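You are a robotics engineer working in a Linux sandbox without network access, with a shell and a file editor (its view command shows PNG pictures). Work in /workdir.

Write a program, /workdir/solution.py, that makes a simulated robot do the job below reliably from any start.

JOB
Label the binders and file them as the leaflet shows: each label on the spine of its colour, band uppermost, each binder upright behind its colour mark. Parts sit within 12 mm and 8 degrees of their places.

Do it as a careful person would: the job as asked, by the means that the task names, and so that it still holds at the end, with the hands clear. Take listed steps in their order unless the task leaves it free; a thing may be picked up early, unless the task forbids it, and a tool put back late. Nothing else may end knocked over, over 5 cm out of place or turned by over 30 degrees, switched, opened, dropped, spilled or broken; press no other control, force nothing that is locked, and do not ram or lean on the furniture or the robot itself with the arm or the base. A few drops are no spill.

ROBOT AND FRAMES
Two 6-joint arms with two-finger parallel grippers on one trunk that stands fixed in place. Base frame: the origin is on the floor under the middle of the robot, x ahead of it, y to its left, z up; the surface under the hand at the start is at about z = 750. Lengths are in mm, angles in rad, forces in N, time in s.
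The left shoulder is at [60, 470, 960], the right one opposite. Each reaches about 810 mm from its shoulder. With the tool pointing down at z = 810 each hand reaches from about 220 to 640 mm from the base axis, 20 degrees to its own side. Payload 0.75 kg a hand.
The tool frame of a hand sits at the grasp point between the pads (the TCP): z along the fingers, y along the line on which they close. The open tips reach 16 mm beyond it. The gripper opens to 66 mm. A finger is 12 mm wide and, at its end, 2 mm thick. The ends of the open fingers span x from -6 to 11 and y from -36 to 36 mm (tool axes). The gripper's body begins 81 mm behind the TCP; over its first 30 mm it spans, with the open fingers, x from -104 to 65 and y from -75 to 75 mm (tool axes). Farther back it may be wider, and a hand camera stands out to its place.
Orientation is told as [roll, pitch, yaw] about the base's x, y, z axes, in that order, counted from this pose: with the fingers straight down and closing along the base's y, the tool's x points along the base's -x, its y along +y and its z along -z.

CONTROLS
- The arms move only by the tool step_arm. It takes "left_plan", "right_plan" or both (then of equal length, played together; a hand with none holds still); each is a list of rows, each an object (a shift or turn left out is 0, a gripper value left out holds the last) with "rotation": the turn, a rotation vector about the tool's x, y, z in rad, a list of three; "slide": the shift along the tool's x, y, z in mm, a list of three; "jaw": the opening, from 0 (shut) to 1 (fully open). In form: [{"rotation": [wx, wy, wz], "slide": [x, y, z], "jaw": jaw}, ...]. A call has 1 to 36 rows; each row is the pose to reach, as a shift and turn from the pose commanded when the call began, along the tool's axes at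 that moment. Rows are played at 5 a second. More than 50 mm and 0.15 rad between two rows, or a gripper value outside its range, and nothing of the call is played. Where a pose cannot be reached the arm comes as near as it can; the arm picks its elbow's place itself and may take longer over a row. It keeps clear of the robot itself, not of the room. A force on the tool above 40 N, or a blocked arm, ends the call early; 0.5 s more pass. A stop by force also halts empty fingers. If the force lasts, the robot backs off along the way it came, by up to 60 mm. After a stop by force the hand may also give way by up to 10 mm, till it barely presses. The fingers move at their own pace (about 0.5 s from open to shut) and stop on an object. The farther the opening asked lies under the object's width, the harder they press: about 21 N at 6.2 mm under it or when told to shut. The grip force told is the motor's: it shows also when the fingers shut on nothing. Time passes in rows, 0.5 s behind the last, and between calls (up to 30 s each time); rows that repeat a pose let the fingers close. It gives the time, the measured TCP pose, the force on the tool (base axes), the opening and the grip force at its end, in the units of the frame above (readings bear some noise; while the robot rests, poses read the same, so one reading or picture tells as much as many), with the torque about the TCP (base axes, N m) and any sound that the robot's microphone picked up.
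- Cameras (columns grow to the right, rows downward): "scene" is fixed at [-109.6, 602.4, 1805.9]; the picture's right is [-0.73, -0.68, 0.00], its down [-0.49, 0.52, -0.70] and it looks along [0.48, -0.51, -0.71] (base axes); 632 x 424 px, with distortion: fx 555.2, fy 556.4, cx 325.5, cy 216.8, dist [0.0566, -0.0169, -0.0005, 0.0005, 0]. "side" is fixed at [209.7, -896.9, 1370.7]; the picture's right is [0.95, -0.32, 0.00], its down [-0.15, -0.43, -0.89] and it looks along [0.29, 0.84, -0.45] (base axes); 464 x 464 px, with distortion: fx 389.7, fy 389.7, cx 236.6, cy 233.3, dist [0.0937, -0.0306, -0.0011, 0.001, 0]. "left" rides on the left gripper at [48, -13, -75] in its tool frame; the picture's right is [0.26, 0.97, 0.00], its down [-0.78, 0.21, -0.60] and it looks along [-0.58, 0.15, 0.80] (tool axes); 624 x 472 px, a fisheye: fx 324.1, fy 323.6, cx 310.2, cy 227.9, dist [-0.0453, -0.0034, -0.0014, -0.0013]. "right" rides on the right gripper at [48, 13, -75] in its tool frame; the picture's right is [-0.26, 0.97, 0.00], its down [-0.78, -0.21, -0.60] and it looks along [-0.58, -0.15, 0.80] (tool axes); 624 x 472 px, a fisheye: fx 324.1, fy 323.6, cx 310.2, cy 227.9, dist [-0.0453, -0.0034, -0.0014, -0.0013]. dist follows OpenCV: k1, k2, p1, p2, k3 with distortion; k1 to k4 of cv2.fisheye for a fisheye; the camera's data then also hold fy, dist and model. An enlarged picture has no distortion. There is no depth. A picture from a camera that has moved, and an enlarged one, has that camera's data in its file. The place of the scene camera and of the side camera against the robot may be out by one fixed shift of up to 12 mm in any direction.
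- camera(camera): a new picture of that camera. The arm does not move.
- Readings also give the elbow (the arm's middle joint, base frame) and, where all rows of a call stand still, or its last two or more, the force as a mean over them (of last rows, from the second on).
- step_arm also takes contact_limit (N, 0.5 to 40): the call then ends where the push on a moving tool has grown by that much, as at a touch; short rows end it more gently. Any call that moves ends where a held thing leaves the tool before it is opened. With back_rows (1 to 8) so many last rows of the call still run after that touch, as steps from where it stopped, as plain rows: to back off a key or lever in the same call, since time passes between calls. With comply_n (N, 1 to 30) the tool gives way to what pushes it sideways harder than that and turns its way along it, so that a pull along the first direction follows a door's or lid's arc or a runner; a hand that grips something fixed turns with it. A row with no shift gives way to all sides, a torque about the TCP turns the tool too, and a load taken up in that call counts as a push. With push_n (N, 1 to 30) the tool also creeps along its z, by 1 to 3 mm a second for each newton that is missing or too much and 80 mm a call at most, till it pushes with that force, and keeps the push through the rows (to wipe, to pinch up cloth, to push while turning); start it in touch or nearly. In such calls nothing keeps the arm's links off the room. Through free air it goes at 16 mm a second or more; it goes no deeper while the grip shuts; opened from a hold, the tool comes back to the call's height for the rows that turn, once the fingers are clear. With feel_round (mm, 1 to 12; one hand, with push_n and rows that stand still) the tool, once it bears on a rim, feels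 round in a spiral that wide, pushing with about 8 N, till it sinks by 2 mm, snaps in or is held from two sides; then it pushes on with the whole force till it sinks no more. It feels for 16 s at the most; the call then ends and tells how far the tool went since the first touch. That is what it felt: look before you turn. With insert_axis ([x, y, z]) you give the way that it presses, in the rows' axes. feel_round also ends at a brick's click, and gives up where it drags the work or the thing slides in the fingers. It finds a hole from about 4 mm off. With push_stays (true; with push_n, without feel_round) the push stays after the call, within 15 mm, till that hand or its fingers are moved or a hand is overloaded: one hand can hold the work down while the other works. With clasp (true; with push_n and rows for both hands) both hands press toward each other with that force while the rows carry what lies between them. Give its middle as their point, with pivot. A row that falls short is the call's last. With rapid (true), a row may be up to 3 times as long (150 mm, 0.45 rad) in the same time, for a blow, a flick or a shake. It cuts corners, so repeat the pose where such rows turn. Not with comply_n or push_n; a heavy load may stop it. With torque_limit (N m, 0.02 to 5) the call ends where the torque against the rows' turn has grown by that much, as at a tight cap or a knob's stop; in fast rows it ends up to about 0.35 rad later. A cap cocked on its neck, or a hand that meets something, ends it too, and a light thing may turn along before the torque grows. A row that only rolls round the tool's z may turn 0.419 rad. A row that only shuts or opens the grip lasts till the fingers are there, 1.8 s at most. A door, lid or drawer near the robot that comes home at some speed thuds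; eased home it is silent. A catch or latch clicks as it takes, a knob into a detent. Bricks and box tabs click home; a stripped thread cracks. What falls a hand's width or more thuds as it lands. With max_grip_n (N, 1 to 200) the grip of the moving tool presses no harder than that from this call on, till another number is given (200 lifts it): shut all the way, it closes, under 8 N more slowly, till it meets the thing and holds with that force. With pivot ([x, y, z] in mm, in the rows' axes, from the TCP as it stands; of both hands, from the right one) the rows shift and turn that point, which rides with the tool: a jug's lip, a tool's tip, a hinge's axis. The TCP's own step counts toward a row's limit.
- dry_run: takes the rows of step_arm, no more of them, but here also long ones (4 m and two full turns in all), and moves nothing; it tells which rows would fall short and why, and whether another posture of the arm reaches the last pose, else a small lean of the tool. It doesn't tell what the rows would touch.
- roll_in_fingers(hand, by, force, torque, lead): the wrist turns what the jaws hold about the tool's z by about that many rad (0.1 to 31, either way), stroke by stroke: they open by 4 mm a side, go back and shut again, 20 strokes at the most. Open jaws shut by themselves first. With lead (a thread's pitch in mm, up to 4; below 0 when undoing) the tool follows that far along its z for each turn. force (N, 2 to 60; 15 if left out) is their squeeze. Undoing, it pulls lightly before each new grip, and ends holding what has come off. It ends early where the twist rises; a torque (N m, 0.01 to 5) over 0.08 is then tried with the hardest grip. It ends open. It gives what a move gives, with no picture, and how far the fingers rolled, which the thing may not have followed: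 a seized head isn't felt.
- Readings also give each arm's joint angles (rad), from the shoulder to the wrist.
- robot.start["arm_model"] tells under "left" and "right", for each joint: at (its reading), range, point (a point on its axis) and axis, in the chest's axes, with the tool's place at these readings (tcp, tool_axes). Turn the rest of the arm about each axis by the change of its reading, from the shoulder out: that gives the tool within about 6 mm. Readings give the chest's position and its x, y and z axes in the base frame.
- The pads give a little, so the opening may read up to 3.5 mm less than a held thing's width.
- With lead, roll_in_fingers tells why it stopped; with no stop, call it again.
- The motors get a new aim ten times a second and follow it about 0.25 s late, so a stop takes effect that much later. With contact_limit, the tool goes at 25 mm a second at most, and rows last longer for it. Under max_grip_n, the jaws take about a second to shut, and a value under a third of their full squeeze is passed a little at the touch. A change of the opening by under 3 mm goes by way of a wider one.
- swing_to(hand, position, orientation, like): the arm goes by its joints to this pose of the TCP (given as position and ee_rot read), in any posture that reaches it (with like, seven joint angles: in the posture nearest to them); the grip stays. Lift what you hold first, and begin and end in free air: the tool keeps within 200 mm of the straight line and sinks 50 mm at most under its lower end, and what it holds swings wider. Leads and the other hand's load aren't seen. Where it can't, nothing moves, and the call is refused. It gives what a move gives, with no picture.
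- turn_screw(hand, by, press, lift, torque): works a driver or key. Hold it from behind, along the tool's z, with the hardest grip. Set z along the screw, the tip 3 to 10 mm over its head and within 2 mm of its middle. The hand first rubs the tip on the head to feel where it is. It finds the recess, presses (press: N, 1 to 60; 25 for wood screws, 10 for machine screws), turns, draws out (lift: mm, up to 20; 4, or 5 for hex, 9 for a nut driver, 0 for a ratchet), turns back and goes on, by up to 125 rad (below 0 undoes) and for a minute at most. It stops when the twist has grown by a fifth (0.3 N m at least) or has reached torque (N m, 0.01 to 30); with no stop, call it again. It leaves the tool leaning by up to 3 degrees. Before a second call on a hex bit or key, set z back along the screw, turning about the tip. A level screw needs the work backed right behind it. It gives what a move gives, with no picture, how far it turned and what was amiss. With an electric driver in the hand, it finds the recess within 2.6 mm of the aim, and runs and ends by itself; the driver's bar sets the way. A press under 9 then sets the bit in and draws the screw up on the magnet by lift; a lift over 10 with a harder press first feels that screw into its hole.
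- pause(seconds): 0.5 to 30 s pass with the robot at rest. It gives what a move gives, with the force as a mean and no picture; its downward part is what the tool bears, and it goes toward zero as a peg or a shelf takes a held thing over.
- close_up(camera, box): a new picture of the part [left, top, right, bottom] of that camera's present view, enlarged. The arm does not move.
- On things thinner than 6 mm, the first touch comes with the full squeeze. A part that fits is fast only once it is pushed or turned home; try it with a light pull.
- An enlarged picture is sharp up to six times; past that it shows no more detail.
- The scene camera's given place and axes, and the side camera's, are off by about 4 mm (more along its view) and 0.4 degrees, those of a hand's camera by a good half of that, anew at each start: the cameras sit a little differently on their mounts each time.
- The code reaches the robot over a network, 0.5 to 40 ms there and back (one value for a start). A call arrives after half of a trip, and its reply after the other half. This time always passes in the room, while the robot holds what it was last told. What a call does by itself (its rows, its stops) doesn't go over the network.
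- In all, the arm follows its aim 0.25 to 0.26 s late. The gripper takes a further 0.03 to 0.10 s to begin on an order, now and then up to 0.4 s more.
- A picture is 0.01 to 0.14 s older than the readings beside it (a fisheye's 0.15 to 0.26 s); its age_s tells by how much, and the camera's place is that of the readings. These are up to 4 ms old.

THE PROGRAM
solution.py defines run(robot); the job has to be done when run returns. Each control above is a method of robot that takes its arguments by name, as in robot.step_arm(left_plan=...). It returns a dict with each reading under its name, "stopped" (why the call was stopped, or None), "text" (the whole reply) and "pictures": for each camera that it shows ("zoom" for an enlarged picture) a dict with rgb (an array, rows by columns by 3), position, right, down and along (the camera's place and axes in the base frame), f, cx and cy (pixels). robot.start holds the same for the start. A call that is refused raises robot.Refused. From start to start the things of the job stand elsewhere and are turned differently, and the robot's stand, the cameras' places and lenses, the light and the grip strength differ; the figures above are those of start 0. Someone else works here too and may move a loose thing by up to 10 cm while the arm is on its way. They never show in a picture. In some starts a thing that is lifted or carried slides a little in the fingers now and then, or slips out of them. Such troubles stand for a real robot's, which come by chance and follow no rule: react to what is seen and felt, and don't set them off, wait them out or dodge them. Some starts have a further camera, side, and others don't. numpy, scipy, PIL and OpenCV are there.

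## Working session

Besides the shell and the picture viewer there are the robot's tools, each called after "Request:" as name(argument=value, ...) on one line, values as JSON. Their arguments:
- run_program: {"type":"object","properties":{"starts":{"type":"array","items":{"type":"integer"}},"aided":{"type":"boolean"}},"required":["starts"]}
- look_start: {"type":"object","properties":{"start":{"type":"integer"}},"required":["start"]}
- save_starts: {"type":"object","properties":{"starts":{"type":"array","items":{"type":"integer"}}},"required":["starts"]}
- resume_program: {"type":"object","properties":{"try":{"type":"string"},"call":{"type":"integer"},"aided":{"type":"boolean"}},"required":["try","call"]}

Start 0 reads:
t: 0.0
left_position: [352.9, 682.6, 1010.7]
left_ee_rot: [-0.016, 0.023, 0.004]
left_wrist_force: [0.1, -0.7, -0.5]
left_moment: [-0.02, -0.04, -0.01]
left_opening: 65.9
left_finger_force: 0.0
left_joint angles: [-0.627, 0.038, 0.0, 1.689, -0.002, 1.442, -0.623]
left_elbow: [118.1, 511.9, 1257.0]
right_position: [302.1, -183.8, 1073.0]
right_ee_rot: [-0.014, 0.012, 0.005]
right_wrist_force: [-0.4, 0.0, 0.2]
right_moment: [0.03, -0.01, 0.01]
right_opening: 65.9
right_finger_force: 0.0
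right_joint angles: [0.867, 0.065, 0.0, 1.449, 0.002, 1.646, 0.862]
right_elbow: [110.9, -410.0, 1255.9]
chest position: [0.0, -0.1, 960.2]
chest axes: [[1.0, 0.0004, 0.0], [-0.0004, 1.0, 0.0], [0.0, 0.0, 1.0]]
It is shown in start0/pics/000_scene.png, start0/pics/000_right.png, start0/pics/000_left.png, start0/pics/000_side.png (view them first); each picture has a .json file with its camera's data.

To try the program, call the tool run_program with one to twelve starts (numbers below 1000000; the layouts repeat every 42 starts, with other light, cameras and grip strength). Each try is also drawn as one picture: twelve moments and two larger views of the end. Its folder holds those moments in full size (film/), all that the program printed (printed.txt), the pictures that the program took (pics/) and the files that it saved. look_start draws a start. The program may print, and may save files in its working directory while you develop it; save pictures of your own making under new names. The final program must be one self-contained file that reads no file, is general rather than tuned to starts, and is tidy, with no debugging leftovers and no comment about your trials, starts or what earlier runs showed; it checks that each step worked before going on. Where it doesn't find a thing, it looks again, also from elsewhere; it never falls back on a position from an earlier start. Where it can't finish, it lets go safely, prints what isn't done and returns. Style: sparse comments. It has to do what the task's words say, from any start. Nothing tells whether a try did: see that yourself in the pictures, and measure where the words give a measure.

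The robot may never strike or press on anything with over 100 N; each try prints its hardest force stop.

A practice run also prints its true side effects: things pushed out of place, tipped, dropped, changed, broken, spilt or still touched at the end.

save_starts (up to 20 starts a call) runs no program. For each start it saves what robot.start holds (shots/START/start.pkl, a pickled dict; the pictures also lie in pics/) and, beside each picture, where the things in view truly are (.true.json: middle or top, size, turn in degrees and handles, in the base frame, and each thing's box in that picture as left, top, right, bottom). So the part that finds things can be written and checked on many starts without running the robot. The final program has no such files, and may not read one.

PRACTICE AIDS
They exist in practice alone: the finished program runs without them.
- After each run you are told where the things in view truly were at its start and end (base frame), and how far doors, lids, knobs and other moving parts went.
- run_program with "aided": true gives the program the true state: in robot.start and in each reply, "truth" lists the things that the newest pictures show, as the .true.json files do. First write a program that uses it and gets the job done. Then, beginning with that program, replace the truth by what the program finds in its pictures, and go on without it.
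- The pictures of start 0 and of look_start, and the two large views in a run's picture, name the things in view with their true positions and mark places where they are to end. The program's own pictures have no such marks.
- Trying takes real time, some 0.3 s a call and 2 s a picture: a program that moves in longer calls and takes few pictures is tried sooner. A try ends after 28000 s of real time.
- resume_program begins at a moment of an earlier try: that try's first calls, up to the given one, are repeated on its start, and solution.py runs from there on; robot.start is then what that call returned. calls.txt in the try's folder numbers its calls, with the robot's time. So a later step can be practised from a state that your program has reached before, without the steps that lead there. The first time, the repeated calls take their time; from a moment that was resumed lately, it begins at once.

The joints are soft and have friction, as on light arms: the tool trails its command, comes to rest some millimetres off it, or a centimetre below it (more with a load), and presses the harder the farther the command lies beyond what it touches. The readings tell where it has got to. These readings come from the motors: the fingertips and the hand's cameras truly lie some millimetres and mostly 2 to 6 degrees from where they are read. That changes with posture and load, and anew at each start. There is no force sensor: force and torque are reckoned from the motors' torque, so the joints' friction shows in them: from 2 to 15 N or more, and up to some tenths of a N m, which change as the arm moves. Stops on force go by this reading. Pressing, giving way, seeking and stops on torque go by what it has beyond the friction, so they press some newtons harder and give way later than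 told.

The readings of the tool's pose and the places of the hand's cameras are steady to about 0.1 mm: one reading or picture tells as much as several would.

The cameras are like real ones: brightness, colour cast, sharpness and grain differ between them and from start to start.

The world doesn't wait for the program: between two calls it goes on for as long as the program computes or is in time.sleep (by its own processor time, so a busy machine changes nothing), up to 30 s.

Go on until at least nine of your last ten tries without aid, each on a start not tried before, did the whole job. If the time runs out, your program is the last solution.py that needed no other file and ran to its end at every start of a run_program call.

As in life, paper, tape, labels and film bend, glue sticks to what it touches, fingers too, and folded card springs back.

```bash
cd /workdir; ls -laR . | head -50; for f in start0/pics/*.json; do echo $f; cat $f; echo; done; nproc; free -g; python3 -c "import cv2, scipy, numpy; print(cv2.__version__, scipy.__version__, numpy.__version__)"
```

```text
.:
total 16
drwxr-xr-x  4 agent agent 4096 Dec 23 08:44 .
drwxr-xr-x 22 root  root  4096 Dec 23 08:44 ..
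drwxr-xr-x  2 agent agent 4096 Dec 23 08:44 pics
drwxr-xr-x  3 agent agent 4096 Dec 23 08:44 start0

./pics:
total 8
drwxr-xr-x 2 agent agent 4096 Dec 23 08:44 .
drwxr-xr-x 4 agent agent 4096 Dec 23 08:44 ..

./start0:
total 12
drwxr-xr-x 3 agent agent 4096 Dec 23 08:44 .
drwxr-xr-x 4 agent agent 4096 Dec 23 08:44 ..
drwxr-xr-x 2 agent agent 4096 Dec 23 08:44 pics

./start0/pics:
total 1444
drwxr-xr-x 2 agent agent   4096 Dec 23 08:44 .
drwxr-xr-x 3 agent agent   4096 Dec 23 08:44 ..
-rw-r--r-- 1 agent agent    275 Jan  1  1970 000_left.json
-rw-r--r-- 1 agent agent 396289 Jan  1  1970 000_left.png
-rw-r--r-- 1 agent agent    276 Jan  1  1970 000_right.json
-rw-r--r-- 1 agent agent 357677 Jan  1  1970 000_right.png
-rw-r--r-- 1 agent agent    276 Jan  1  1970 000_scene.json
-rw-r--r-- 1 agent agent 402360 Jan  1  1970 000_scene.png
-rw-r--r-- 1 agent agent    274 Jan  1  1970 000_side.json
-rw-r--r-- 1 agent agent 289031 Jan  1  1970 000_side.png
start0/pics/000_left.json
{"position": [307.4, 670.9, 1087.4], "right": [-0.2611, 0.9653, -0.0094], "down": [0.7884, 0.2188, 0.5748], "along": [0.557, 0.1428, -0.8182], "f": 324.1, "cx": 310.2, "cy": 227.9, "fy": 323.6, "dist": [-0.0453, -0.0034, -0.0014, -0.0013], "model": "fisheye", "age_s": 0.187}
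start0/pics/000_right.json
{"position": [255.6, -169.8, 1149.0], "right": [0.2498, 0.9681, -0.0169], "down": [0.7849, -0.1922, 0.589], "along": [0.567, -0.1605, -0.8079], "f": 324.1, "cx": 310.2, "cy": 227.9, "fy": 323.6, "dist": [-0.0453, -0.0034, -0.0014, -0.0013], "model": "fisheye", "age_s": 0.231}
start0/pics/000_scene.json
{"position": [-109.6, 602.4, 1805.9], "right": [-0.7301, -0.6834, 0.0], "down": [-0.4855, 0.5186, -0.7038], "along": [0.481, -0.5138, -0.7104], "f": 555.2, "cx": 325.5, "cy": 216.8, "fy": 556.4, "dist": [0.0566, -0.0169, -0.0005, 0.0005, 0], "model": "radial", "age_s": 0.115}
start0/pics/000_side.json
{"position": [209.7, -896.9, 1370.7], "right": [0.9459, -0.3243, 0.0], "down": [-0.1471, -0.429, -0.8913], "along": [0.2891, 0.8431, -0.4535], "f": 389.7, "cx": 236.6, "cy": 233.3, "fy": 389.7, "dist": [0.0937, -0.0306, -0.0011, 0.001, 0], "model": "radial", "age_s": 0.059}
2
               total        used        free      shared  buff/cache   available
Mem:               3           0           3           0           0           3
Swap:              0           0           0
4.12.0 1.16.1 2.3.5
```

View /workdir/start0/pics/000_scene.png

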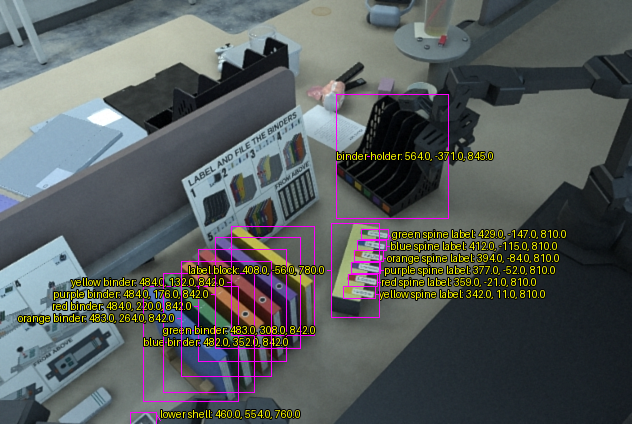

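View /workdir/start0/pics/000_right.png

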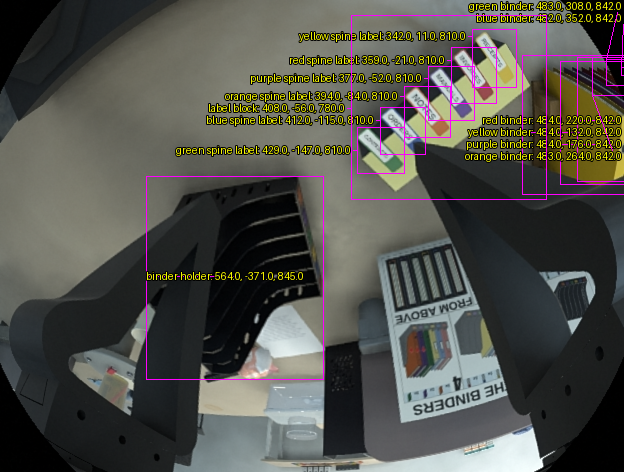

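View /workdir/start0/pics/000_left.png

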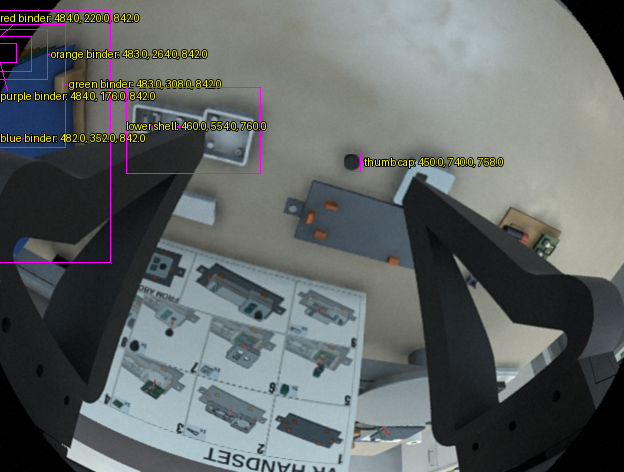

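View /workdir/start0/pics/000_side.png

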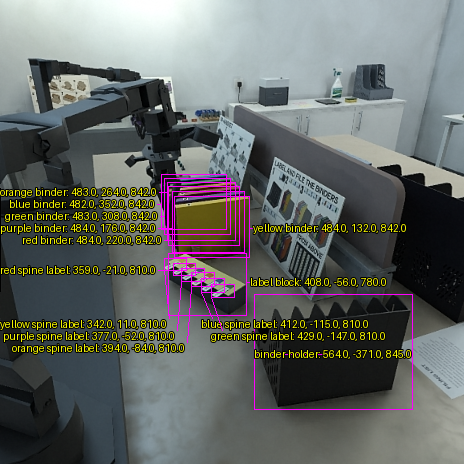

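Request:
save_starts(starts=[0,1,2,3,4,5,6,7,8,9,10,11,12,13,14,15,16,17,18,19])

```text
shots/0: start.pkl, pics/000_scene.true.json, pics/000_right.true.json, pics/000_left.true.json, pics/000_side.true.json
shots/1: start.pkl, pics/000_scene.true.json, pics/000_right.true.json, pics/000_left.true.json, pics/000_side.true.json
shots/2: start.pkl, pics/000_scene.true.json, pics/000_right.true.json, pics/000_left.true.json, pics/000_side.true.json
shots/3: start.pkl, pics/000_scene.true.json, pics/000_right.true.json, pics/000_left.true.json, pics/000_side.true.json
shots/4: start.pkl, pics/000_scene.true.json, pics/000_right.true.json, pics/000_left.true.json, pics/000_side.true.json
shots/5: start.pkl, pics/000_scene.true.json, pics/000_right.true.json, pics/000_left.true.json, pics/000_side.true.json
shots/6: start.pkl, pics/000_scene.true.json, pics/000_right.true.json, pics/000_left.true.json, pics/000_side.true.json
shots/7: start.pkl, pics/000_scene.true.json, pics/000_right.true.json, pics/000_left.true.json, pics/000_side.true.json
shots/8: start.pkl, pics/000_scene.true.json, pics/000_right.true.json, pics/000_left.true.json, pics/000_side.true.json
shots/9: start.pkl, pics/000_scene.true.json, pics/000_right.true.json, pics/000_left.true.json, pics/000_side.true.json
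shots/10: start.pkl, pics/000_scene.true.json, pics/000_right.true.json, pics/000_left.true.json, pics/000_side.true.json
shots/11: start.pkl, pics/000_scene.true.json, pics/000_right.true.json, pics/000_left.true.json, pics/000_side.true.json
shots/12: start.pkl, pics/000_scene.true.json, pics/000_right.true.json, pics/000_left.true.json, pics/000_side.true.json
shots/13: start.pkl, pics/000_scene.true.json, pics/000_right.true.json, pics/000_left.true.json, pics/000_side.true.json
shots/14: start.pkl, pics/000_scene.true.json, pics/000_right.true.json, pics/000_left.true.json, pics/000_side.true.json
shots/15: start.pkl, pics/000_scene.true.json, pics/000_right.true.json, pics/000_left.true.json, pics/000_side.true.json
shots/16: start.pkl, pics/000_scene.true.json, pics/000_right.true.json, pics/000_left.true.json, pics/000_side.true.json
shots/17: start.pkl, pics/000_scene.true.json, pics/000_right.true.json, pics/000_left.true.json, pics/000_side.true.json
shots/18: start.pkl, pics/000_scene.true.json, pics/000_right.true.json, pics/000_left.true.json, pics/000_side.true.json
shots/19: start.pkl, pics/000_scene.true.json, pics/000_right.true.json, pics/000_left.true.json, pics/000_side.true.json
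```

Request:
look_start(start=1)

```text
t: 0.0
left_position: [273.7, 96.0, 1081.6]
left_ee_rot: [0.019, 0.01, -0.002]
left_wrist_force: [0.7, 0.9, 0.2]
left_moment: [0.01, 0.03, -0.02]
left_opening: 65.9
left_finger_force: 0.0
left_joint angles: [1.052, 0.278, 0.0, 1.129, 0.0, 1.758, 1.049]
left_elbow: [128.9, 349.1, 1231.9]
right_position: [324.5, -138.7, 1045.1]
right_ee_rot: [-0.017, 0.014, 0.005]
right_wrist_force: [0.1, 0.1, 1.0]
right_moment: [-0.06, -0.01, -0.01]
right_opening: 65.9
right_finger_force: 0.0
right_joint angles: [0.897, 0.237, 0.0, 1.311, 0.0, 1.618, 0.892]
right_elbow: [140.1, -370.0, 1238.0]
chest position: [-0.1, -0.1, 960.1]
chest axes: [[1.0, 0.0004, 0.0], [-0.0004, 1.0, 0.0], [0.0, 0.0, 1.0]]
pictures: runs/002_start1/pics/000_scene.png, runs/002_start1/pics/000_right.png, runs/002_start1/pics/000_left.png, runs/002_start1/pics/000_side.png
```

```bash
cd /workdir; ls -R shots/0 runs; cat shots/0/pics/000_scene.true.json; echo; python3 -c "
import pickle
s=pickle.load(open('shots/0/start.pkl','rb'))
for k,v in s.items():
    if k=='pictures':
        for c,p in v.items(): print(c,{a:(b.shape if a=='rgb' else b) for a,b in p.items()})
    else: print(k,':',v)
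"
```

```text
runs:
002_start1

runs/002_start1:
pics

runs/002_start1/pics:
000_left.json
000_left.png
000_right.json
000_right.png
000_scene.json
000_scene.png
000_side.json
000_side.png

shots/0:
pics
start.pkl

shots/0/pics:
000_left.json
000_left.png
000_left.true.json
000_right.json
000_right.png
000_right.true.json
000_scene.json
000_scene.png
000_scene.true.json
000_side.json
000_side.png
000_side.true.json
{"time_s": 0.0, "things": [{"name": "binder holder", "centre": [564.0, -371.0, 845.0], "size": [225.0, 184.0, 190.0], "yaw": 172.0, "tilt": 0, "foot_top_z": [750.0, 940.0], "box": [336, 94, 448, 218]}, {"name": "red binder", "centre": [484.0, 220.0, 842.0], "size": [22.0, 168.0, 222.0], "yaw": -89.0, "tilt": 90, "foot_top_z": [758.0, 926.0], "box": [198, 249, 286, 361]}, {"name": "red spine label", "centre": [359.0, -21.0, 810.0], "size": [18.0, 66.0, 0.0], "yaw": -61.0, "tilt": 0, "foot_top_z": [810.0, 811.0], "box": [348, 274, 377, 286]}, {"name": "blue binder", "centre": [482.0, 352.0, 842.0], "size": [22.0, 168.0, 222.0], "yaw": -89.0, "tilt": 90, "foot_top_z": [758.0, 926.0], "box": [143, 286, 238, 401]}, {"name": "blue spine label", "centre": [412.0, -115.0, 810.0], "size": [18.0, 66.0, 0.0], "yaw": -61.0, "tilt": 0, "foot_top_z": [810.0, 811.0], "box": [357, 240, 386, 250]}, {"name": "yellow binder", "centre": [484.0, 132.0, 842.0], "size": [22.0, 168.0, 222.0], "yaw": -89.0, "tilt": 90, "foot_top_z": [758.0, 926.0], "box": [231, 226, 314, 335]}, {"name": "yellow spine label", "centre": [342.0, 11.0, 810.0], "size": [18.0, 66.0, 0.0], "yaw": -61.0, "tilt": 0, "foot_top_z": [810.0, 811.0], "box": [343, 286, 375, 298]}, {"name": "green binder", "centre": [483.0, 308.0, 842.0], "size": [22.0, 168.0, 222.0], "yaw": -89.0, "tilt": 90, "foot_top_z": [758.0,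 926.0], "box": [163, 273, 254, 392]}, {"name": "green spine label", "centre": [429.0, -147.0, 810.0], "size": [18.0, 66.0, 0.0], "yaw": -61.0, "tilt": 0, "foot_top_z": [810.0, 811.0], "box": [361, 229, 388, 239]}, {"name": "purple binder", "centre": [484.0, 176.0, 842.0], "size": [22.0, 168.0, 222.0], "yaw": -89.0, "tilt": 90, "foot_top_z": [758.0, 926.0], "box": [215, 237, 300, 348]}, {"name": "purple spine label", "centre": [377.0, -52.0, 810.0], "size": [18.0, 66.0, 0.0], "yaw": -61.0, "tilt": 0, "foot_top_z": [810.0, 811.0], "box": [351, 262, 380, 273]}, {"name": "orange binder", "centre": [483.0, 264.0, 842.0], "size": [22.0, 168.0, 222.0], "yaw": -89.0, "tilt": 90, "foot_top_z": [758.0, 926.0], "box": [181, 261, 271, 376]}, {"name": "orange spine label", "centre": [394.0, -84.0, 810.0], "size": [18.0, 66.0, 0.0], "yaw": -61.0, "tilt": 0, "foot_top_z": [810.0, 811.0], "box": [354, 250, 383, 261]}, {"name": "thumb cap", "centre": [450.0, 740.0, 758.0], "size": [18.0, 18.0, 15.0], "yaw": -90.0, "tilt": 0, "foot_top_z": [750.0, 765.0]}, {"name": "lower shell", "centre": [460.0, 554.0, 760.0], "size": [151.0, 58.0, 20.0], "yaw": -90.0, "tilt": 0, "foot_top_z": [750.0, 770.0], "box": [130, 412, 156, 426]}, {"name": "label block", "centre": [408.0, -56.0, 780.0], "size": [230.0, 65.0, 60.0], "yaw": -61.0, "tilt": 0, "foot_top_z": [750.0, 810.0], "box": [331, 223, 379, 317]}]}
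stopped : None
text : t: 0.0
left_position: [352.9, 682.6, 1010.7]
left_ee_rot: [-0.016, 0.023, 0.004]
left_wrist_force: [0.1, -0.7, -0.5]
left_moment: [-0.02, -0.04, -0.01]
left_opening: 65.9
left_finger_force: 0.0
left_joint angles: [-0.627, 0.038, 0.0, 1.689, -0.002, 1.442, -0.623]
left_elbow: [118.1, 511.9, 1257.0]
right_position: [302.1, -183.8, 1073.0]
right_ee_rot: [-0.014, 0.012, 0.005]
right_wrist_force: [-0.4, 0.0, 0.2]
right_moment: [0.03, -0.01, 0.01]
right_opening: 65.9
right_finger_force: 0.0
right_joint angles: [0.867, 0.065, 0.0, 1.449, 0.002, 1.646, 0.862]
right_elbow: [110.9, -410.0, 1255.9]
chest position: [0.0, -0.1, 960.2]
chest axes: [[1.0, 0.0004, 0.0], [-0.0004, 1.0, 0.0], [0.0, 0.0, 1.0]]
t : 0.0
left_position : [352.9, 682.6, 1010.7]
left_ee_rot : [-0.016, 0.023, 0.004]
left_wrist_force : [0.1, -0.7, -0.5]
left_moment : [-0.02, -0.04, -0.01]
left_opening : 65.9
left_finger_force : 0.0
left_joint angles : [-0.627, 0.038, 0.0, 1.689, -0.002, 1.442, -0.623]
left_elbow : [118.1, 511.9, 1257.0]
right_position : [302.1, -183.8, 1073.0]
right_ee_rot : [-0.014, 0.012, 0.005]
right_wrist_force : [-0.4, 0.0, 0.2]
right_moment : [0.03, -0.01, 0.01]
right_opening : 65.9
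right_finger_force : 0.0
right_joint angles : [0.867, 0.065, 0.0, 1.449, 0.002, 1.646, 0.862]
right_elbow : [110.9, -410.0, 1255.9]
chest position : [0.0, -0.1, 960.2]
chest axes : [[1.0, 0.0004, 0.0], [-0.0004, 1.0, 0.0], [0.0, 0.0, 1.0]]
scene {'position': array([-109.6,  602.4, 1805.9]), 'right': array([-0.7301, -0.6834,  0.    ]), 'down': array([-0.4855,  0.5186, -0.7038]), 'along': array([ 0.481 , -0.5138, -0.7104]), 'f': 555.2, 'cx': 325.5, 'cy': 216.8, 'fy': 556.4, 'dist': array([ 0.0566, -0.0169, -0.0005,  0.0005,  0.    ]), 'model': 'radial', 'age_s': 0.115, 'rgb': (424, 632, 3)}
right {'position': array([ 255.6, -169.8, 1149. ]), 'right': array([ 0.2498,  0.9681, -0.0169]), 'down': array([ 0.7849, -0.1922,  0.589 ]), 'along': array([ 0.567 , -0.1605, -0.8079]), 'f': 324.1, 'cx': 310.2, 'cy': 227.9, 'fy': 323.6, 'dist': array([-0.0453, -0.0034, -0.0014, -0.0013]), 'model': 'fisheye', 'age_s': 0.231, 'rgb': (472, 624, 3)}
left {'position': array([ 307.4,  670.9, 1087.4]), 'right': array([-0.2611,  0.9653, -0.0094]), 'down': array([0.7884, 0.2188, 0.5748]), 'along': array([ 0.557 ,  0.1428, -0.8182]), 'f': 324.1, 'cx': 310.2, 'cy': 227.9, 'fy': 323.6, 'dist': array([-0.0453, -0.0034, -0.0014, -0.0013]), 'model': 'fisheye', 'age_s': 0.187, 'rgb': (472, 624, 3)}
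side {'position': array([ 209.7, -896.9, 1370.7]), 'right': array([ 0.9459, -0.3243,  0.    ]), 'down': array([-0.1471, -0.429 , -0.8913]), 'along': array([ 0.2891,  0.8431, -0.4535]), 'f': 389.7, 'cx': 236.6, 'cy': 233.3, 'fy': 389.7, 'dist': array([ 0.0937, -0.0306, -0.0011,  0.001 ,  0.    ]), 'model': 'radial', 'age_s': 0.059, 'rgb': (464, 464, 3)}
arm_model : {'left': {'at': [-0.62692, 0.03927, 0.0, 1.68896, -0.00157, 1.44112, -0.62378], 'range': [[-3.05433, 3.05433], [-1.81514, 1.22173], [0.0, 0.0], [0.03491, 3.10669], [-3.05433, 3.05433], [-1.8326, 2.19911], [-3.05433, 3.05433]], 'point': [[60.0, 470.0, -48.1], [60.0, 470.0, 0.0], [60.0, 470.0, 0.0], [117.7, 511.8, 297.4], [277.7, 627.7, 266.1], [357.7, 685.6, 250.4], [355.2, 684.0, 145.7]], 'axis': [[0.0, 0.0, -1.0], [-0.5866, 0.8099, 0.0], [0.0, 0.0, 0.0], [-0.5866, 0.8099, 0.0], [-0.7998, -0.5794, 0.1568], [-0.5864, 0.81, 0.0015], [0.0234, 0.0151, 0.9996]], 'slides': [False, False, False, False, False, False, False], 'tcp': [353.1, 682.6, 50.7], 'tool_axes': [[-0.9997, -0.0035, 0.0227], [-0.0038, 0.9999, -0.015], [-0.0226, -0.0151, -0.9996]]}, 'right': {'at': [0.86813, 0.06475, 0.0, 1.44862, 0.0014, 1.64654, 0.86254], 'range': [[-3.05433, 3.05433], [-1.81514, 1.22173], [0.0, 0.0], [0.03491, 3.10669], [-3.05433, 3.05433], [-1.8326, 2.19911], [-3.05433, 3.05433]], 'point': [[60.0, -470.0, -48.0], [60.0, -470.0, 0.0], [60.0, -470.0, 0.0], [111.0, -409.8, 295.5], [240.0, -257.5, 307.0], [304.5, -181.3, 312.7], [303.2, -182.7, 208.0]], 'axis': [[0.0, 0.0, 1.0], [-0.7631, 0.6463, 0.0], [0.0, 0.0, 0.0], [-0.7631, 0.6463, 0.0], [0.6452, 0.7618, 0.0573], [-0.7631, 0.6462, 0.0014], [-0.013, -0.0132, -0.9998]], 'slides': [False, False, False, False, False, False, False], 'tcp': [302.0, -183.9, 113.0], 'tool_axes': [[-0.9999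, -0.0048, 0.0122], [-0.0049, 0.9999, -0.0131], [-0.0122, -0.0132, -0.9998]]}}
```

View /workdir/runs/002_start1/pics/000_scene.png

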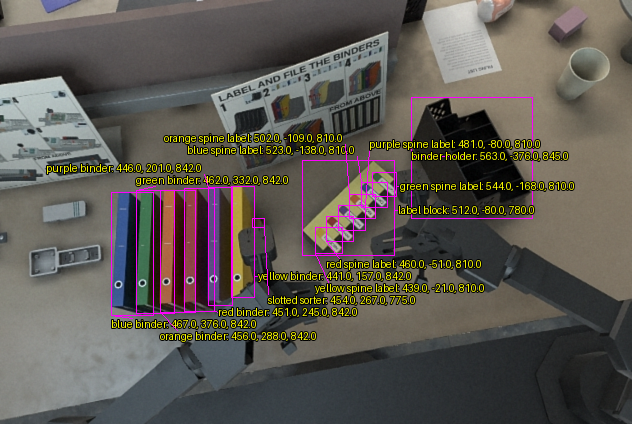

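Request:
save_starts(starts=[20,21,22,23,24,25,26,27,28,29,30,31,32,33,34,35,36,37,38,39])

```text
shots/20: start.pkl, pics/000_scene.true.json, pics/000_right.true.json, pics/000_left.true.json, pics/000_side.true.json
shots/21: start.pkl, pics/000_scene.true.json, pics/000_right.true.json, pics/000_left.true.json, pics/000_side.true.json
shots/22: start.pkl, pics/000_scene.true.json, pics/000_right.true.json, pics/000_left.true.json, pics/000_side.true.json
shots/23: start.pkl, pics/000_scene.true.json, pics/000_right.true.json, pics/000_left.true.json, pics/000_side.true.json
shots/24: start.pkl, pics/000_scene.true.json, pics/000_right.true.json, pics/000_left.true.json, pics/000_side.true.json
shots/25: start.pkl, pics/000_scene.true.json, pics/000_right.true.json, pics/000_left.true.json, pics/000_side.true.json
shots/26: start.pkl, pics/000_scene.true.json, pics/000_right.true.json, pics/000_left.true.json, pics/000_side.true.json
shots/27: start.pkl, pics/000_scene.true.json, pics/000_right.true.json, pics/000_left.true.json, pics/000_side.true.json
shots/28: start.pkl, pics/000_scene.true.json, pics/000_right.true.json, pics/000_left.true.json, pics/000_side.true.json
shots/29: start.pkl, pics/000_scene.true.json, pics/000_right.true.json, pics/000_left.true.json, pics/000_side.true.json
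shots/30: start.pkl, pics/000_scene.true.json, pics/000_right.true.json, pics/000_left.true.json, pics/000_side.true.json
shots/31: start.pkl, pics/000_scene.true.json, pics/000_right.true.json, pics/000_left.true.json, pics/000_side.true.json
shots/32: start.pkl, pics/000_scene.true.json, pics/000_right.true.json, pics/000_left.true.json, pics/000_side.true.json
shots/33: start.pkl, pics/000_scene.true.json, pics/000_right.true.json, pics/000_left.true.json, pics/000_side.true.json
shots/34: start.pkl, pics/000_scene.true.json, pics/000_right.true.json, pics/000_left.true.json, pics/000_side.true.json
shots/35: start.pkl, pics/000_scene.true.json, pics/000_right.true.json, pics/000_left.true.json, pics/000_side.true.json
shots/36: start.pkl, pics/000_scene.true.json, pics/000_right.true.json, pics/000_left.true.json, pics/000_side.true.json
shots/37: start.pkl, pics/000_scene.true.json, pics/000_right.true.json, pics/000_left.true.json, pics/000_side.true.json
shots/38: start.pkl, pics/000_scene.true.json, pics/000_right.true.json, pics/000_left.true.json, pics/000_side.true.json
shots/39: start.pkl, pics/000_scene.true.json, pics/000_right.true.json, pics/000_left.true.json, pics/000_side.true.json
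```

```bash
cd /workdir; cat > survey.py <<'E'
import json,pickle,glob,os,numpy as np
for s in sorted(int(x) for x in os.listdir('shots')):
    T={}
    for f in glob.glob(f'shots/{s}/pics/*.true.json'):
        for t in json.load(open(f))['things']: T[t['name']]=t
    st=pickle.load(open(f'shots/{s}/start.pkl','rb'))
    def g(n): 
        t=T.get(n); return None if t is None else (tuple(int(x) for x in t['centre'][:2]),int(t['yaw']))
    b=sorted([(t['centre'][1],n[0]) for n,t in T.items() if n.endswith(' binder')])
    l=sorted([(t['centre'][1],n[0]) for n,t in T.items() if n.endswith('spine label')])
    print(s,'hold',g('binder holder'),'blk',g('label block'),'sort',g('slotted sorter'),'red',g('red binder'),''.join(x[1] for x in b),''.join(x[1] for x in l),list(st['pictures']),st['pictures']['scene']['position'],st['pictures']['scene']['rgb'].shape[:2], np.round(st['left_position']),np.round(st['right_position']))
    print('     ',{n:(t['size']) for n,t in T.items() if n in('binder holder','label block','slotted sorter','red binder','red spine label')},[n for n in T if 'binder' not in n and 'label' not in n])
E
python3 survey.py
```

```text
0 hold ((564, -371), 172) blk ((408, -56), -61) sort None red ((484, 220), -89) yprogb gbopry ['scene', 'right', 'left', 'side'] [-109.6  602.4 1805.9] (424, 632) [ 353.  683. 1011.] [ 302. -184. 1073.]
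      {'binder holder': [225.0, 184.0, 190.0], 'red binder': [22.0, 168.0, 222.0], 'red spine label': [18.0, 66.0, 0.0], 'label block': [230.0, 65.0, 60.0]} ['thumb cap', 'lower shell']
1 hold ((563, -376), 13) blk ((512, -80), -54) sort ((454, 267), -97) red ((451, 245), -97) yprogb gbopry ['scene', 'right', 'left', 'side'] [ 185.1   24.  1882.5] (424, 632) [ 274.   96. 1082.] [ 324. -139. 1045.]
      {'binder holder': [225.0, 184.0, 190.0], 'red binder': [22.0, 168.0, 222.0], 'red spine label': [18.0, 66.0, 0.0], 'label block': [230.0, 65.0, 60.0], 'slotted sorter': [284.0, 180.0, 50.0]} ['slotted sorter']
2 hold ((607, -451), 0) blk ((428, -96), -72) sort ((490, 266), -63) red ((500, 246), -63) yprogb gbopry ['scene', 'right', 'left', 'side'] [  71.5 -104.4 1914. ] (424, 632) [ 281.   72. 1067.] [ 395. -286. 1057.]
      {'binder holder': [225.0, 184.0, 190.0], 'red binder': [22.0, 168.0, 222.0], 'red spine label': [18.0, 66.0, 0.0], 'label block': [230.0, 65.0, 60.0], 'slotted sorter': [284.0, 180.0, 50.0]} ['leaflet', 'slotted sorter']
3 hold ((594, -431), 38) blk ((519, -84), -118) sort ((471, 254), -120) red ((460, 235), -120) yprogb gbopry ['scene', 'right', 'left', 'side'] [  882.  -1107.5  2332.4] (424, 632) [ 330.  127. 1043.] [ 315. -161. 1056.]
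      {'binder holder': [225.0, 184.0, 190.0], 'red binder': [22.0, 168.0, 222.0], 'red spine label': [18.0, 66.0, 0.0], 'slotted sorter': [284.0, 180.0, 50.0], 'label block': [230.0, 65.0, 60.0]} ['slotted sorter']
4 hold ((613, -339), -179) blk ((441, -25), -66) sort ((476, 348), -117) red ((466, 328), -117) yprogb gbopry ['scene', 'right', 'left', 'side'] [  97.3 1008.3 1841. ] (424, 632) [ 315.  162. 1037.] [ 335. -110. 1032.]
      {'binder holder': [225.0, 184.0, 190.0], 'red binder': [22.0, 168.0, 222.0], 'red spine label': [18.0, 66.0, 0.0], 'label block': [230.0, 65.0, 60.0], 'slotted sorter': [284.0, 180.0, 50.0]} ['slotted sorter', 'leaflet']
5 hold ((652, -462), 101) blk ((519, -110), -103) sort None red ((501, 213), -91) yprogb gbopry ['scene', 'right', 'left', 'side'] [ 132.1   46.9 2028.4] (424, 632) [363. 668. 999.] [ 352. -225. 1057.]
      {'binder holder': [225.0, 184.0, 190.0], 'red binder': [22.0, 168.0, 222.0], 'red spine label': [18.0, 66.0, 0.0], 'label block': [230.0, 65.0, 60.0]} ['thumb cap', 'lower shell']
6 hold ((590, -308), 128) blk ((537, -6), -121) sort ((462, 344), -85) red ((464, 322), -85) yprogb gbopry ['scene', 'right', 'left', 'side'] [  82.1  721.  1517.2] (424, 632) [ 270.  106. 1077.] [ 337. -104. 1011.]
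      {'binder holder': [225.0, 184.0, 190.0], 'red binder': [22.0, 168.0, 222.0], 'red spine label': [18.0, 66.0, 0.0], 'label block': [230.0, 65.0, 60.0], 'slotted sorter': [284.0, 180.0, 50.0]} ['leaflet', 'slotted sorter']
7 hold ((453, -390), -75) blk ((540, -105), -116) sort ((497, 256), -83) red ((499, 235), -83) yprogb gbopry ['scene', 'right', 'left', 'side'] [ 572.8 -236.9 1899.9] (424, 632) [ 333.  118. 1012.] [ 307. -176. 1110.]
      {'binder holder': [225.0, 184.0, 190.0], 'red binder': [22.0, 168.0, 222.0], 'red spine label': [18.0, 66.0, 0.0], 'slotted sorter': [284.0, 180.0, 50.0], 'label block': [230.0, 65.0, 60.0]} ['slotted sorter', 'leaflet']
8 hold ((637, -385), -133) blk None sort None red ((561, 258), -91) yprogb gbopry ['scene', 'right', 'left', 'side'] [-294.1 1198.3 2221.5] (424, 632) [ 333.  707. 1002.] [ 267. -113. 1076.]
      {'binder holder': [225.0, 184.0, 190.0], 'red binder': [22.0, 168.0, 222.0], 'red spine label': [18.0, 66.0, 0.0]} ['thumb cap', 'lower shell', 'battery cover']
9 hold ((535, -440), 2) blk ((471, -72), -100) sort None red ((512, 218), -102) yprogb gbopry ['scene', 'right', 'left', 'side'] [ -44.9  489.4 1856.9] (424, 632) [ 352.  683. 1003.] [ 319. -152. 1049.]
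      {'binder holder': [225.0, 184.0, 190.0], 'red binder': [22.0, 168.0, 222.0], 'red spine label': [18.0, 66.0, 0.0], 'label block': [230.0, 65.0, 60.0]} ['thumb cap', 'lower shell']
10 hold ((580, -485), 95) blk ((503, -81), -123) sort ((440, 217), -108) red ((433, 197), -108) yprogb gbopry ['scene', 'right', 'left', 'side'] [ 191.5 -258.2 1924.7] (424, 632) [ 279.   78. 1074.] [ 327. -261. 1112.]
      {'binder holder': [225.0, 184.0, 190.0], 'red binder': [22.0, 168.0, 222.0], 'red spine label': [18.0, 66.0, 0.0], 'slotted sorter': [284.0, 180.0, 50.0], 'label block': [230.0, 65.0, 60.0]} ['slotted sorter']
11 hold ((592, -436), 87) blk ((525, -76), -126) sort ((522, 263), -90) red ((521, 241), -90) yprogb gbopry ['scene', 'right', 'left', 'side'] [1409.1 -626.1 2300.4] (424, 632) [ 333.  119. 1012.] [ 312. -165. 1082.]
      {'binder holder': [225.0, 184.0, 190.0], 'red binder': [22.0, 168.0, 222.0], 'red spine label': [18.0, 66.0, 0.0], 'slotted sorter': [284.0, 180.0, 50.0], 'label block': [230.0, 65.0, 60.0]} ['slotted sorter', 'leaflet']
12 hold ((562, -329), 32) blk ((536, 15), -111) sort ((504, 368), -82) red ((507, 346), -82) yprogb gbopry ['scene', 'right', 'left', 'side'] [-152.9  865.3 1783.1] (424, 632) [ 322.  149. 1053.] [ 276.  -85. 1083.]
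      {'binder holder': [225.0, 184.0, 190.0], 'red binder': [22.0, 168.0, 222.0], 'red spine label': [18.0, 66.0, 0.0], 'label block': [230.0, 65.0, 60.0], 'slotted sorter': [284.0, 180.0, 50.0]} ['slotted sorter', 'leaflet']
13 hold ((521, -465), 142) blk ((439, -81), -86) sort ((446, 237), -77) red ((451, 215), -77) yprogb gbopry ['scene', 'right', 'left', 'side'] [1183.2 -346.5 2049.7] (424, 632) [ 280.   72. 1082.] [ 394. -322. 1068.]
      {'binder holder': [225.0, 184.0, 190.0], 'red binder': [22.0, 168.0, 222.0], 'red spine label': [18.0, 66.0, 0.0], 'label block': [230.0, 65.0, 60.0], 'slotted sorter': [284.0, 180.0, 50.0]} ['slotted sorter', 'leaflet']
14 hold ((523, -378), -24) blk ((567, 5), -75) sort ((458, 354), -82) red ((461, 332), -82) yprogb gbopry ['scene', 'right', 'left', 'side'] [   6.9   30.1 2245.1] (424, 632) [ 361.  211. 1041.] [ 262. -123. 1071.]
      {'binder holder': [225.0, 184.0, 190.0], 'red binder': [22.0, 168.0, 222.0], 'red spine label': [18.0, 66.0, 0.0], 'slotted sorter': [284.0, 180.0, 50.0], 'label block': [230.0, 65.0, 60.0]} ['slotted sorter', 'leaflet']
15 hold ((570, -356), -161) blk ((556, -63), -116) sort ((520, 315), -84) red ((523, 293), -84) yprogb gbopry ['scene', 'right', 'left', 'side'] [ -82.4 1032.5 2191. ] (424, 632) [ 318.  156. 1061.] [ 331. -122. 1012.]
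      {'binder holder': [225.0, 184.0, 190.0], 'red binder': [22.0, 168.0, 222.0], 'red spine label': [18.0, 66.0, 0.0], 'label block': [230.0, 65.0, 60.0], 'slotted sorter': [284.0, 180.0, 50.0]} ['slotted sorter', 'leaflet']
16 hold ((455, -419), -165) blk ((577, -53), -104) sort ((433, 267), -92) red ((432, 245), -92) yprogb gbopry ['scene', 'right', 'left', 'side'] [ 556.6  667.8 1574.1] (424, 632) [ 342.   90. 1011.] [ 318. -153. 1044.]
      {'binder holder': [225.0, 184.0, 190.0], 'red binder': [22.0, 168.0, 222.0], 'red spine label': [18.0, 66.0, 0.0], 'slotted sorter': [284.0, 180.0, 50.0], 'label block': [230.0, 65.0, 60.0]} ['slotted sorter', 'leaflet']
17 hold ((564, -320), 134) blk ((523, 20), -78) sort ((511, 343), -85) red ((513, 321), -85) yprogb gbopry ['scene', 'right', 'left', 'side'] [ 153.4  656.9 1611.8] (424, 632) [ 313.  166. 1065.] [ 328. -131. 1012.]
      {'binder holder': [225.0, 184.0, 190.0], 'red binder': [22.0, 168.0, 222.0], 'red spine label': [18.0, 66.0, 0.0], 'label block': [230.0, 65.0, 60.0], 'slotted sorter': [284.0, 180.0, 50.0]} ['slotted sorter', 'leaflet']
18 hold ((609, -535), -36) blk ((541, -196), -70) sort None red ((560, 184), -88) yprogb gbopry ['scene', 'right', 'left', 'side'] [-297.3  781.  1958.1] (424, 632) [ 381.  640. 1054.] [ 389. -319. 1042.]
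      {'binder holder': [225.0, 184.0, 190.0], 'red binder': [22.0, 168.0, 222.0], 'red spine label': [18.0, 66.0, 0.0], 'label block': [230.0, 65.0, 60.0]} ['thumb cap', 'lower shell']
19 hold ((530, -379), -177) blk ((550, -91), -107) sort ((405, 300), -103) red ((400, 278), -103) yprogb gbopry ['scene', 'right', 'left', 'side'] [ -19.9  965.2 1726. ] (424, 632) [ 271.  103. 1077.] [ 413. -278. 1045.]
      {'binder holder': [225.0, 184.0, 190.0], 'red binder': [22.0, 168.0, 222.0], 'red spine label': [18.0, 66.0, 0.0], 'label block': [230.0, 65.0, 60.0], 'slotted sorter': [284.0, 180.0, 50.0]} ['slotted sorter', 'leaflet']
20 hold ((536, -417), -98) blk ((555, -53), -67) sort ((474, 274), -115) red ((465, 254), -115) yprogb gbopry ['scene', 'right', 'left', 'side'] [ 176.9  630.6 1614.3] (424, 632) [ 334.  115. 1011.] [ 265. -118. 1065.]
      {'binder holder': [225.0, 184.0, 190.0], 'red binder': [22.0, 168.0, 222.0], 'red spine label': [18.0, 66.0, 0.0], 'slotted sorter': [284.0, 180.0, 50.0], 'label block': [230.0, 65.0, 60.0]} ['slotted sorter', 'leaflet']
21 hold ((547, -435), 23) blk ((556, -86), -67) sort ((423, 251), -115) red ((414, 231), -115) yprogb gbopry ['scene', 'right', 'left', 'side'] [ 381.9 -293.5 1945.6] (424, 632) [ 279.   76. 1083.] [ 358. -216. 1044.]
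      {'binder holder': [225.0, 184.0, 190.0], 'red binder': [22.0, 168.0, 222.0], 'red spine label': [18.0, 66.0, 0.0], 'label block': [230.0, 65.0, 60.0], 'slotted sorter': [284.0, 180.0, 50.0]} ['slotted sorter', 'leaflet']
22 hold ((560, -332), -114) blk ((510, 48), -126) sort ((435, 384), -81) red ((439, 362), -81) yprogb gbopry ['scene', 'right', 'left', 'side'] [ 199.2 -176.7 1926.1] (424, 632) [ 317.  159. 1052.] [ 337. -104. 1011.]
      {'binder holder': [225.0, 184.0, 190.0], 'red binder': [22.0, 168.0, 222.0], 'red spine label': [18.0, 66.0, 0.0], 'label block': [230.0, 65.0, 60.0], 'slotted sorter': [284.0, 180.0, 50.0]} ['slotted sorter', 'leaflet']
23 hold ((525, -431), -19) blk ((512, -153), -88) sort ((478, 232), -68) red ((486, 211), -68) yprogb gbopry ['scene', 'right', 'left', 'side'] [1067.1 -524.5 2034.9] (424, 632) [ 344.   77. 1011.] [ 386. -239. 1035.]
      {'binder holder': [225.0, 184.0, 190.0], 'red binder': [22.0, 168.0, 222.0], 'red spine label': [18.0, 66.0, 0.0], 'label block': [230.0, 65.0, 60.0], 'slotted sorter': [284.0, 180.0, 50.0]} ['slotted sorter', 'leaflet']
24 hold ((525, -432), -80) blk ((401, -58), -98) sort None red ((504, 212), -96) yprogb gbopry ['scene', 'right', 'left', 'side'] [ 107.8  345.3 1986.2] (424, 632) [ 355.  679. 1000.] [ 261. -126. 1086.]
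      {'binder holder': [225.0, 184.0, 190.0], 'red binder': [22.0, 168.0, 222.0], 'red spine label': [18.0, 66.0, 0.0], 'label block': [230.0, 65.0, 60.0]} ['thumb cap', 'lower shell']
25 hold ((629, -521), 179) blk None sort None red ((539, 172), -89) yprogb gbopry ['scene', 'right', 'left', 'side'] [  15.1 -455.6 1857.5] (424, 632) [ 379.  644. 1059.] [ 368. -322. 1117.]
      {'binder holder': [225.0, 184.0, 190.0], 'red binder': [22.0, 168.0, 222.0], 'red spine label': [18.0, 66.0, 0.0]} ['thumb cap', 'lower shell', 'battery cover']
26 hold ((576, -353), -154) blk ((494, -55), -57) sort None red ((505, 311), -112) yprogb gbopry ['scene', 'right', 'left', 'side'] [ 131.1  759.1 1795.2] (424, 632) [ 336.  706. 1045.] [ 321. -147. 1012.]
      {'binder holder': [225.0, 184.0, 190.0], 'red binder': [22.0, 168.0, 222.0], 'red spine label': [18.0, 66.0, 0.0], 'label block': [230.0, 65.0, 60.0]} ['thumb cap', 'lower shell']
27 hold ((494, -303), -68) blk ((430, -12), -91) sort ((483, 300), -71) red ((491, 279), -71) yprogb gbopry ['scene', 'right', 'left', 'side'] [1266.5 -101.8 1920.5] (424, 632) [ 321.  150. 1012.] [ 333. -119. 1011.]
      {'binder holder': [225.0, 184.0, 190.0], 'red binder': [22.0, 168.0, 222.0], 'red spine label': [18.0, 66.0, 0.0], 'label block': [230.0, 65.0, 60.0], 'slotted sorter': [284.0, 180.0, 50.0]} ['slotted sorter', 'leaflet']
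28 hold ((471, -312), -1) blk ((436, 53), -61) sort ((485, 389), -89) red ((486, 367), -89) yprogb gbopry ['scene', 'right', 'left', 'side'] [  31.8  308.3 2188.3] (424, 632) [ 410.  305. 1059.] [ 347.  -56. 1010.]
      {'binder holder': [225.0, 184.0, 190.0], 'red binder': [22.0, 168.0, 222.0], 'red spine label': [18.0, 66.0, 0.0], 'label block': [230.0, 65.0, 60.0], 'slotted sorter': [284.0, 180.0, 50.0]} ['slotted sorter', 'leaflet']
29 hold ((527, -385), -49) blk ((510, -90), -109) sort ((474, 221), -113) red ((465, 201), -113) yprogb gbopry ['scene', 'right', 'left', 'side'] [ 258.   -90.8 1896.1] (424, 632) [ 335.  114. 1011.] [ 300. -188. 1122.]
      {'binder holder': [225.0, 184.0, 190.0], 'red binder': [22.0, 168.0, 222.0], 'red spine label': [18.0, 66.0, 0.0], 'slotted sorter': [284.0, 180.0, 50.0], 'label block': [230.0, 65.0, 60.0]} ['slotted sorter']
30 hold ((511, -449), 35) blk ((526, -79), -122) sort ((470, 243), -78) red ((475, 221), -78) yprogb gbopry ['scene', 'right', 'left', 'side'] [1063.4 -106.4 1714.7] (424, 632) [ 341.   92. 1011.] [ 348. -232. 1074.]
      {'binder holder': [225.0, 184.0, 190.0], 'red binder': [22.0, 168.0, 222.0], 'red spine label': [18.0, 66.0, 0.0], 'slotted sorter': [284.0, 180.0, 50.0], 'label block': [230.0, 65.0, 60.0]} ['slotted sorter', 'leaflet']
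31 hold ((557, -367), -1) blk None sort None red ((528, 205), -93) yprogb gbopry ['scene', 'right', 'left', 'side'] [-135.9 1034.  1918.5] (424, 632) [ 420.  762. 1003.] [ 302. -184. 1083.]
      {'binder holder': [225.0, 184.0, 190.0], 'red binder': [22.0, 168.0, 222.0], 'red spine label': [18.0, 66.0, 0.0]} ['thumb cap', 'lower shell', 'leaflet']
32 hold ((593, -371), -160) blk ((503, -95), -74) sort ((491, 258), -102) red ((486, 236), -102) yprogb gbopry ['scene', 'right', 'left', 'side'] [ 130.   952.3 1744.8] (424, 632) [ 345.   74. 1010.] [ 308. -175. 1108.]
      {'binder holder': [225.0, 184.0, 190.0], 'red binder': [22.0, 168.0, 222.0], 'red spine label': [18.0, 66.0, 0.0], 'label block': [230.0, 65.0, 60.0], 'slotted sorter': [284.0, 180.0, 50.0]} ['slotted sorter', 'leaflet']
33 hold ((602, -410), -121) blk ((492, -17), -126) sort ((491, 278), -101) red ((487, 256), -101) yprogb gbopry ['scene', 'right', 'left', 'side'] [ 857.2  651.1 1539.8] (424, 632) [ 271.  104. 1070.] [ 366. -201. 1013.]
      {'binder holder': [225.0, 184.0, 190.0], 'red binder': [22.0, 168.0, 222.0], 'red spine label': [18.0, 66.0, 0.0], 'label block': [230.0, 65.0, 60.0], 'slotted sorter': [284.0, 180.0, 50.0]} ['leaflet', 'slotted sorter']
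34 hold ((565, -316), -124) blk ((526, 83), -127) sort ((520, 393), -82) red ((523, 371), -82) yprogb gbopry ['scene', 'right', 'left', 'side'] [-165.8 1052.  2218.4] (424, 632) [ 316.  159. 1072.] [ 346.  -64. 1010.]
      {'binder holder': [225.0, 184.0, 190.0], 'red binder': [22.0, 168.0, 222.0], 'red spine label': [18.0, 66.0, 0.0], 'label block': [230.0, 65.0, 60.0], 'slotted sorter': [284.0, 180.0, 50.0]} ['leaflet', 'slotted sorter']
35 hold ((458, -377), -20) blk ((575, -77), -90) sort ((480, 286), -74) red ((486, 265), -74) yprogb gbopry ['scene', 'right', 'left', 'side'] [ 150.5  -51.7 1874.8] (424, 632) [ 331.  124. 1052.] [ 313. -164. 1055.]
      {'binder holder': [225.0, 184.0, 190.0], 'red binder': [22.0, 168.0, 222.0], 'red spine label': [18.0, 66.0, 0.0], 'slotted sorter': [284.0, 180.0, 50.0], 'label block': [230.0, 65.0, 60.0]} ['slotted sorter', 'leaflet']
36 hold ((523, -455), -8) blk ((520, -126), -106) sort ((506, 201), -82) red ((509, 179), -82) yprogb gbopry ['scene', 'right', 'left', 'side'] [ 202.8   27.3 1864.8] (424, 632) [ 346.   72. 1010.] [ 303. -182. 1078.]
      {'binder holder': [225.0, 184.0, 190.0], 'red binder': [22.0, 168.0, 222.0], 'red spine label': [18.0, 66.0, 0.0], 'slotted sorter': [284.0, 180.0, 50.0], 'label block': [230.0, 65.0, 60.0]} ['slotted sorter', 'leaflet']
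37 hold ((597, -409), 78) blk ((527, -55), -98) sort ((498, 254), -80) red ((501, 233), -80) yprogb gbopry ['scene', 'right', 'left', 'side'] [ 588.9 -267.4 1910.8] (424, 632) [ 333.  118. 1044.] [ 297. -194. 1131.]
      {'binder holder': [225.0, 184.0, 190.0], 'red binder': [22.0, 168.0, 222.0], 'red spine label': [18.0, 66.0, 0.0], 'slotted sorter': [284.0, 180.0, 50.0], 'label block': [230.0, 65.0, 60.0]} ['slotted sorter', 'leaflet']
38 hold ((512, -327), 96) blk ((418, -46), -120) sort ((487, 265), -77) red ((492, 244), -77) yprogb gbopry ['scene', 'right', 'left', 'side'] [1240.2 -174.7 1918.6] (424, 632) [ 337.  107. 1012.] [ 311. -169. 1089.]
      {'binder holder': [225.0, 184.0, 190.0], 'red binder': [22.0, 168.0, 222.0], 'red spine label': [18.0, 66.0, 0.0], 'label block': [230.0, 65.0, 60.0], 'slotted sorter': [284.0, 180.0, 50.0]} ['slotted sorter', 'leaflet']
39 hold ((535, -400), 78) blk ((443, -37), -127) sort ((448, 322), -72) red ((455, 301), -72) yprogb gbopry ['scene', 'right', 'left', 'side'] [1124.2  -56.8 1663.9] (424, 632) [ 324.  142. 1012.] [ 318. -154. 1042.]
      {'binder holder': [225.0, 184.0, 190.0], 'red binder': [22.0, 168.0, 222.0], 'red spine label': [18.0, 66.0, 0.0], 'label block': [230.0, 65.0, 60.0], 'slotted sorter': [284.0, 180.0, 50.0]} ['slotted sorter', 'leaflet']
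```

```bash
cd /workdir; cat > montage.py <<'E'
import sys,cv2,numpy as np
def montage(files,out,cols=3,scale=1.0,labels=None):
    ims=[cv2.imread(f) if isinstance(f,str) else f for f in files]
    h=max(i.shape[0] for i in ims); w=max(i.shape[1] for i in ims)
    rows=(len(ims)+cols-1)//cols
    M=np.zeros((rows*h,cols*w,3),np.uint8)
    for k,i in enumerate(ims):
        y,x=k//cols*h,k%cols*w
        M[y:y+i.shape[0],x:x+i.shape[1]]=i
        t=labels[k] if labels else (files[k][-34:] if isinstance(files[k],str) else str(k))
        cv2.putText(M,t,(x+3,y+14),0,0.45,(0,255,255),1)
    if scale!=1: M=cv2.resize(M,None,fx=scale,fy=scale,interpolation=cv2.INTER_AREA if scale<1 else cv2.INTER_CUBIC)
    cv2.imwrite(out,M)
if __name__=='__main__':
    montage(sys.argv[4:],sys.argv[1],int(sys.argv[2]),float(sys.argv[3]))
E
mkdir -p v; python3 montage.py v/a.png 3 1 $(for s in 1 2 3 6 7 11 13 16 33; do echo shots/$s/pics/000_scene.png; done)
cat > solution.py <<'E'
def run(robot):
    for k,v in robot.start.items():
        if k not in ('pictures','text','arm_model'): print(k,v)
    robot.close_up(camera='scene', box=[200,20,400,150])
    robot.close_up(camera='scene', box=[210,60,310,140])
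    robot.close_up(camera='scene', box=[295,35,395,135])
    robot.close_up(camera='scene', box=[295,150,405,260])
    robot.close_up(camera='scene', box=[100,180,260,320])
    r=robot.close_up(camera='scene', box=[400,90,540,230])
    print({k:v for k,v in r.items() if k!='pictures'})
    print({k:(v if k!='rgb' else v.shape) for k,v in r['pictures']['zoom'].items()})
    robot.close_up(camera='side', box=[250,150,370,290])
E
```

```text
(no output)
```

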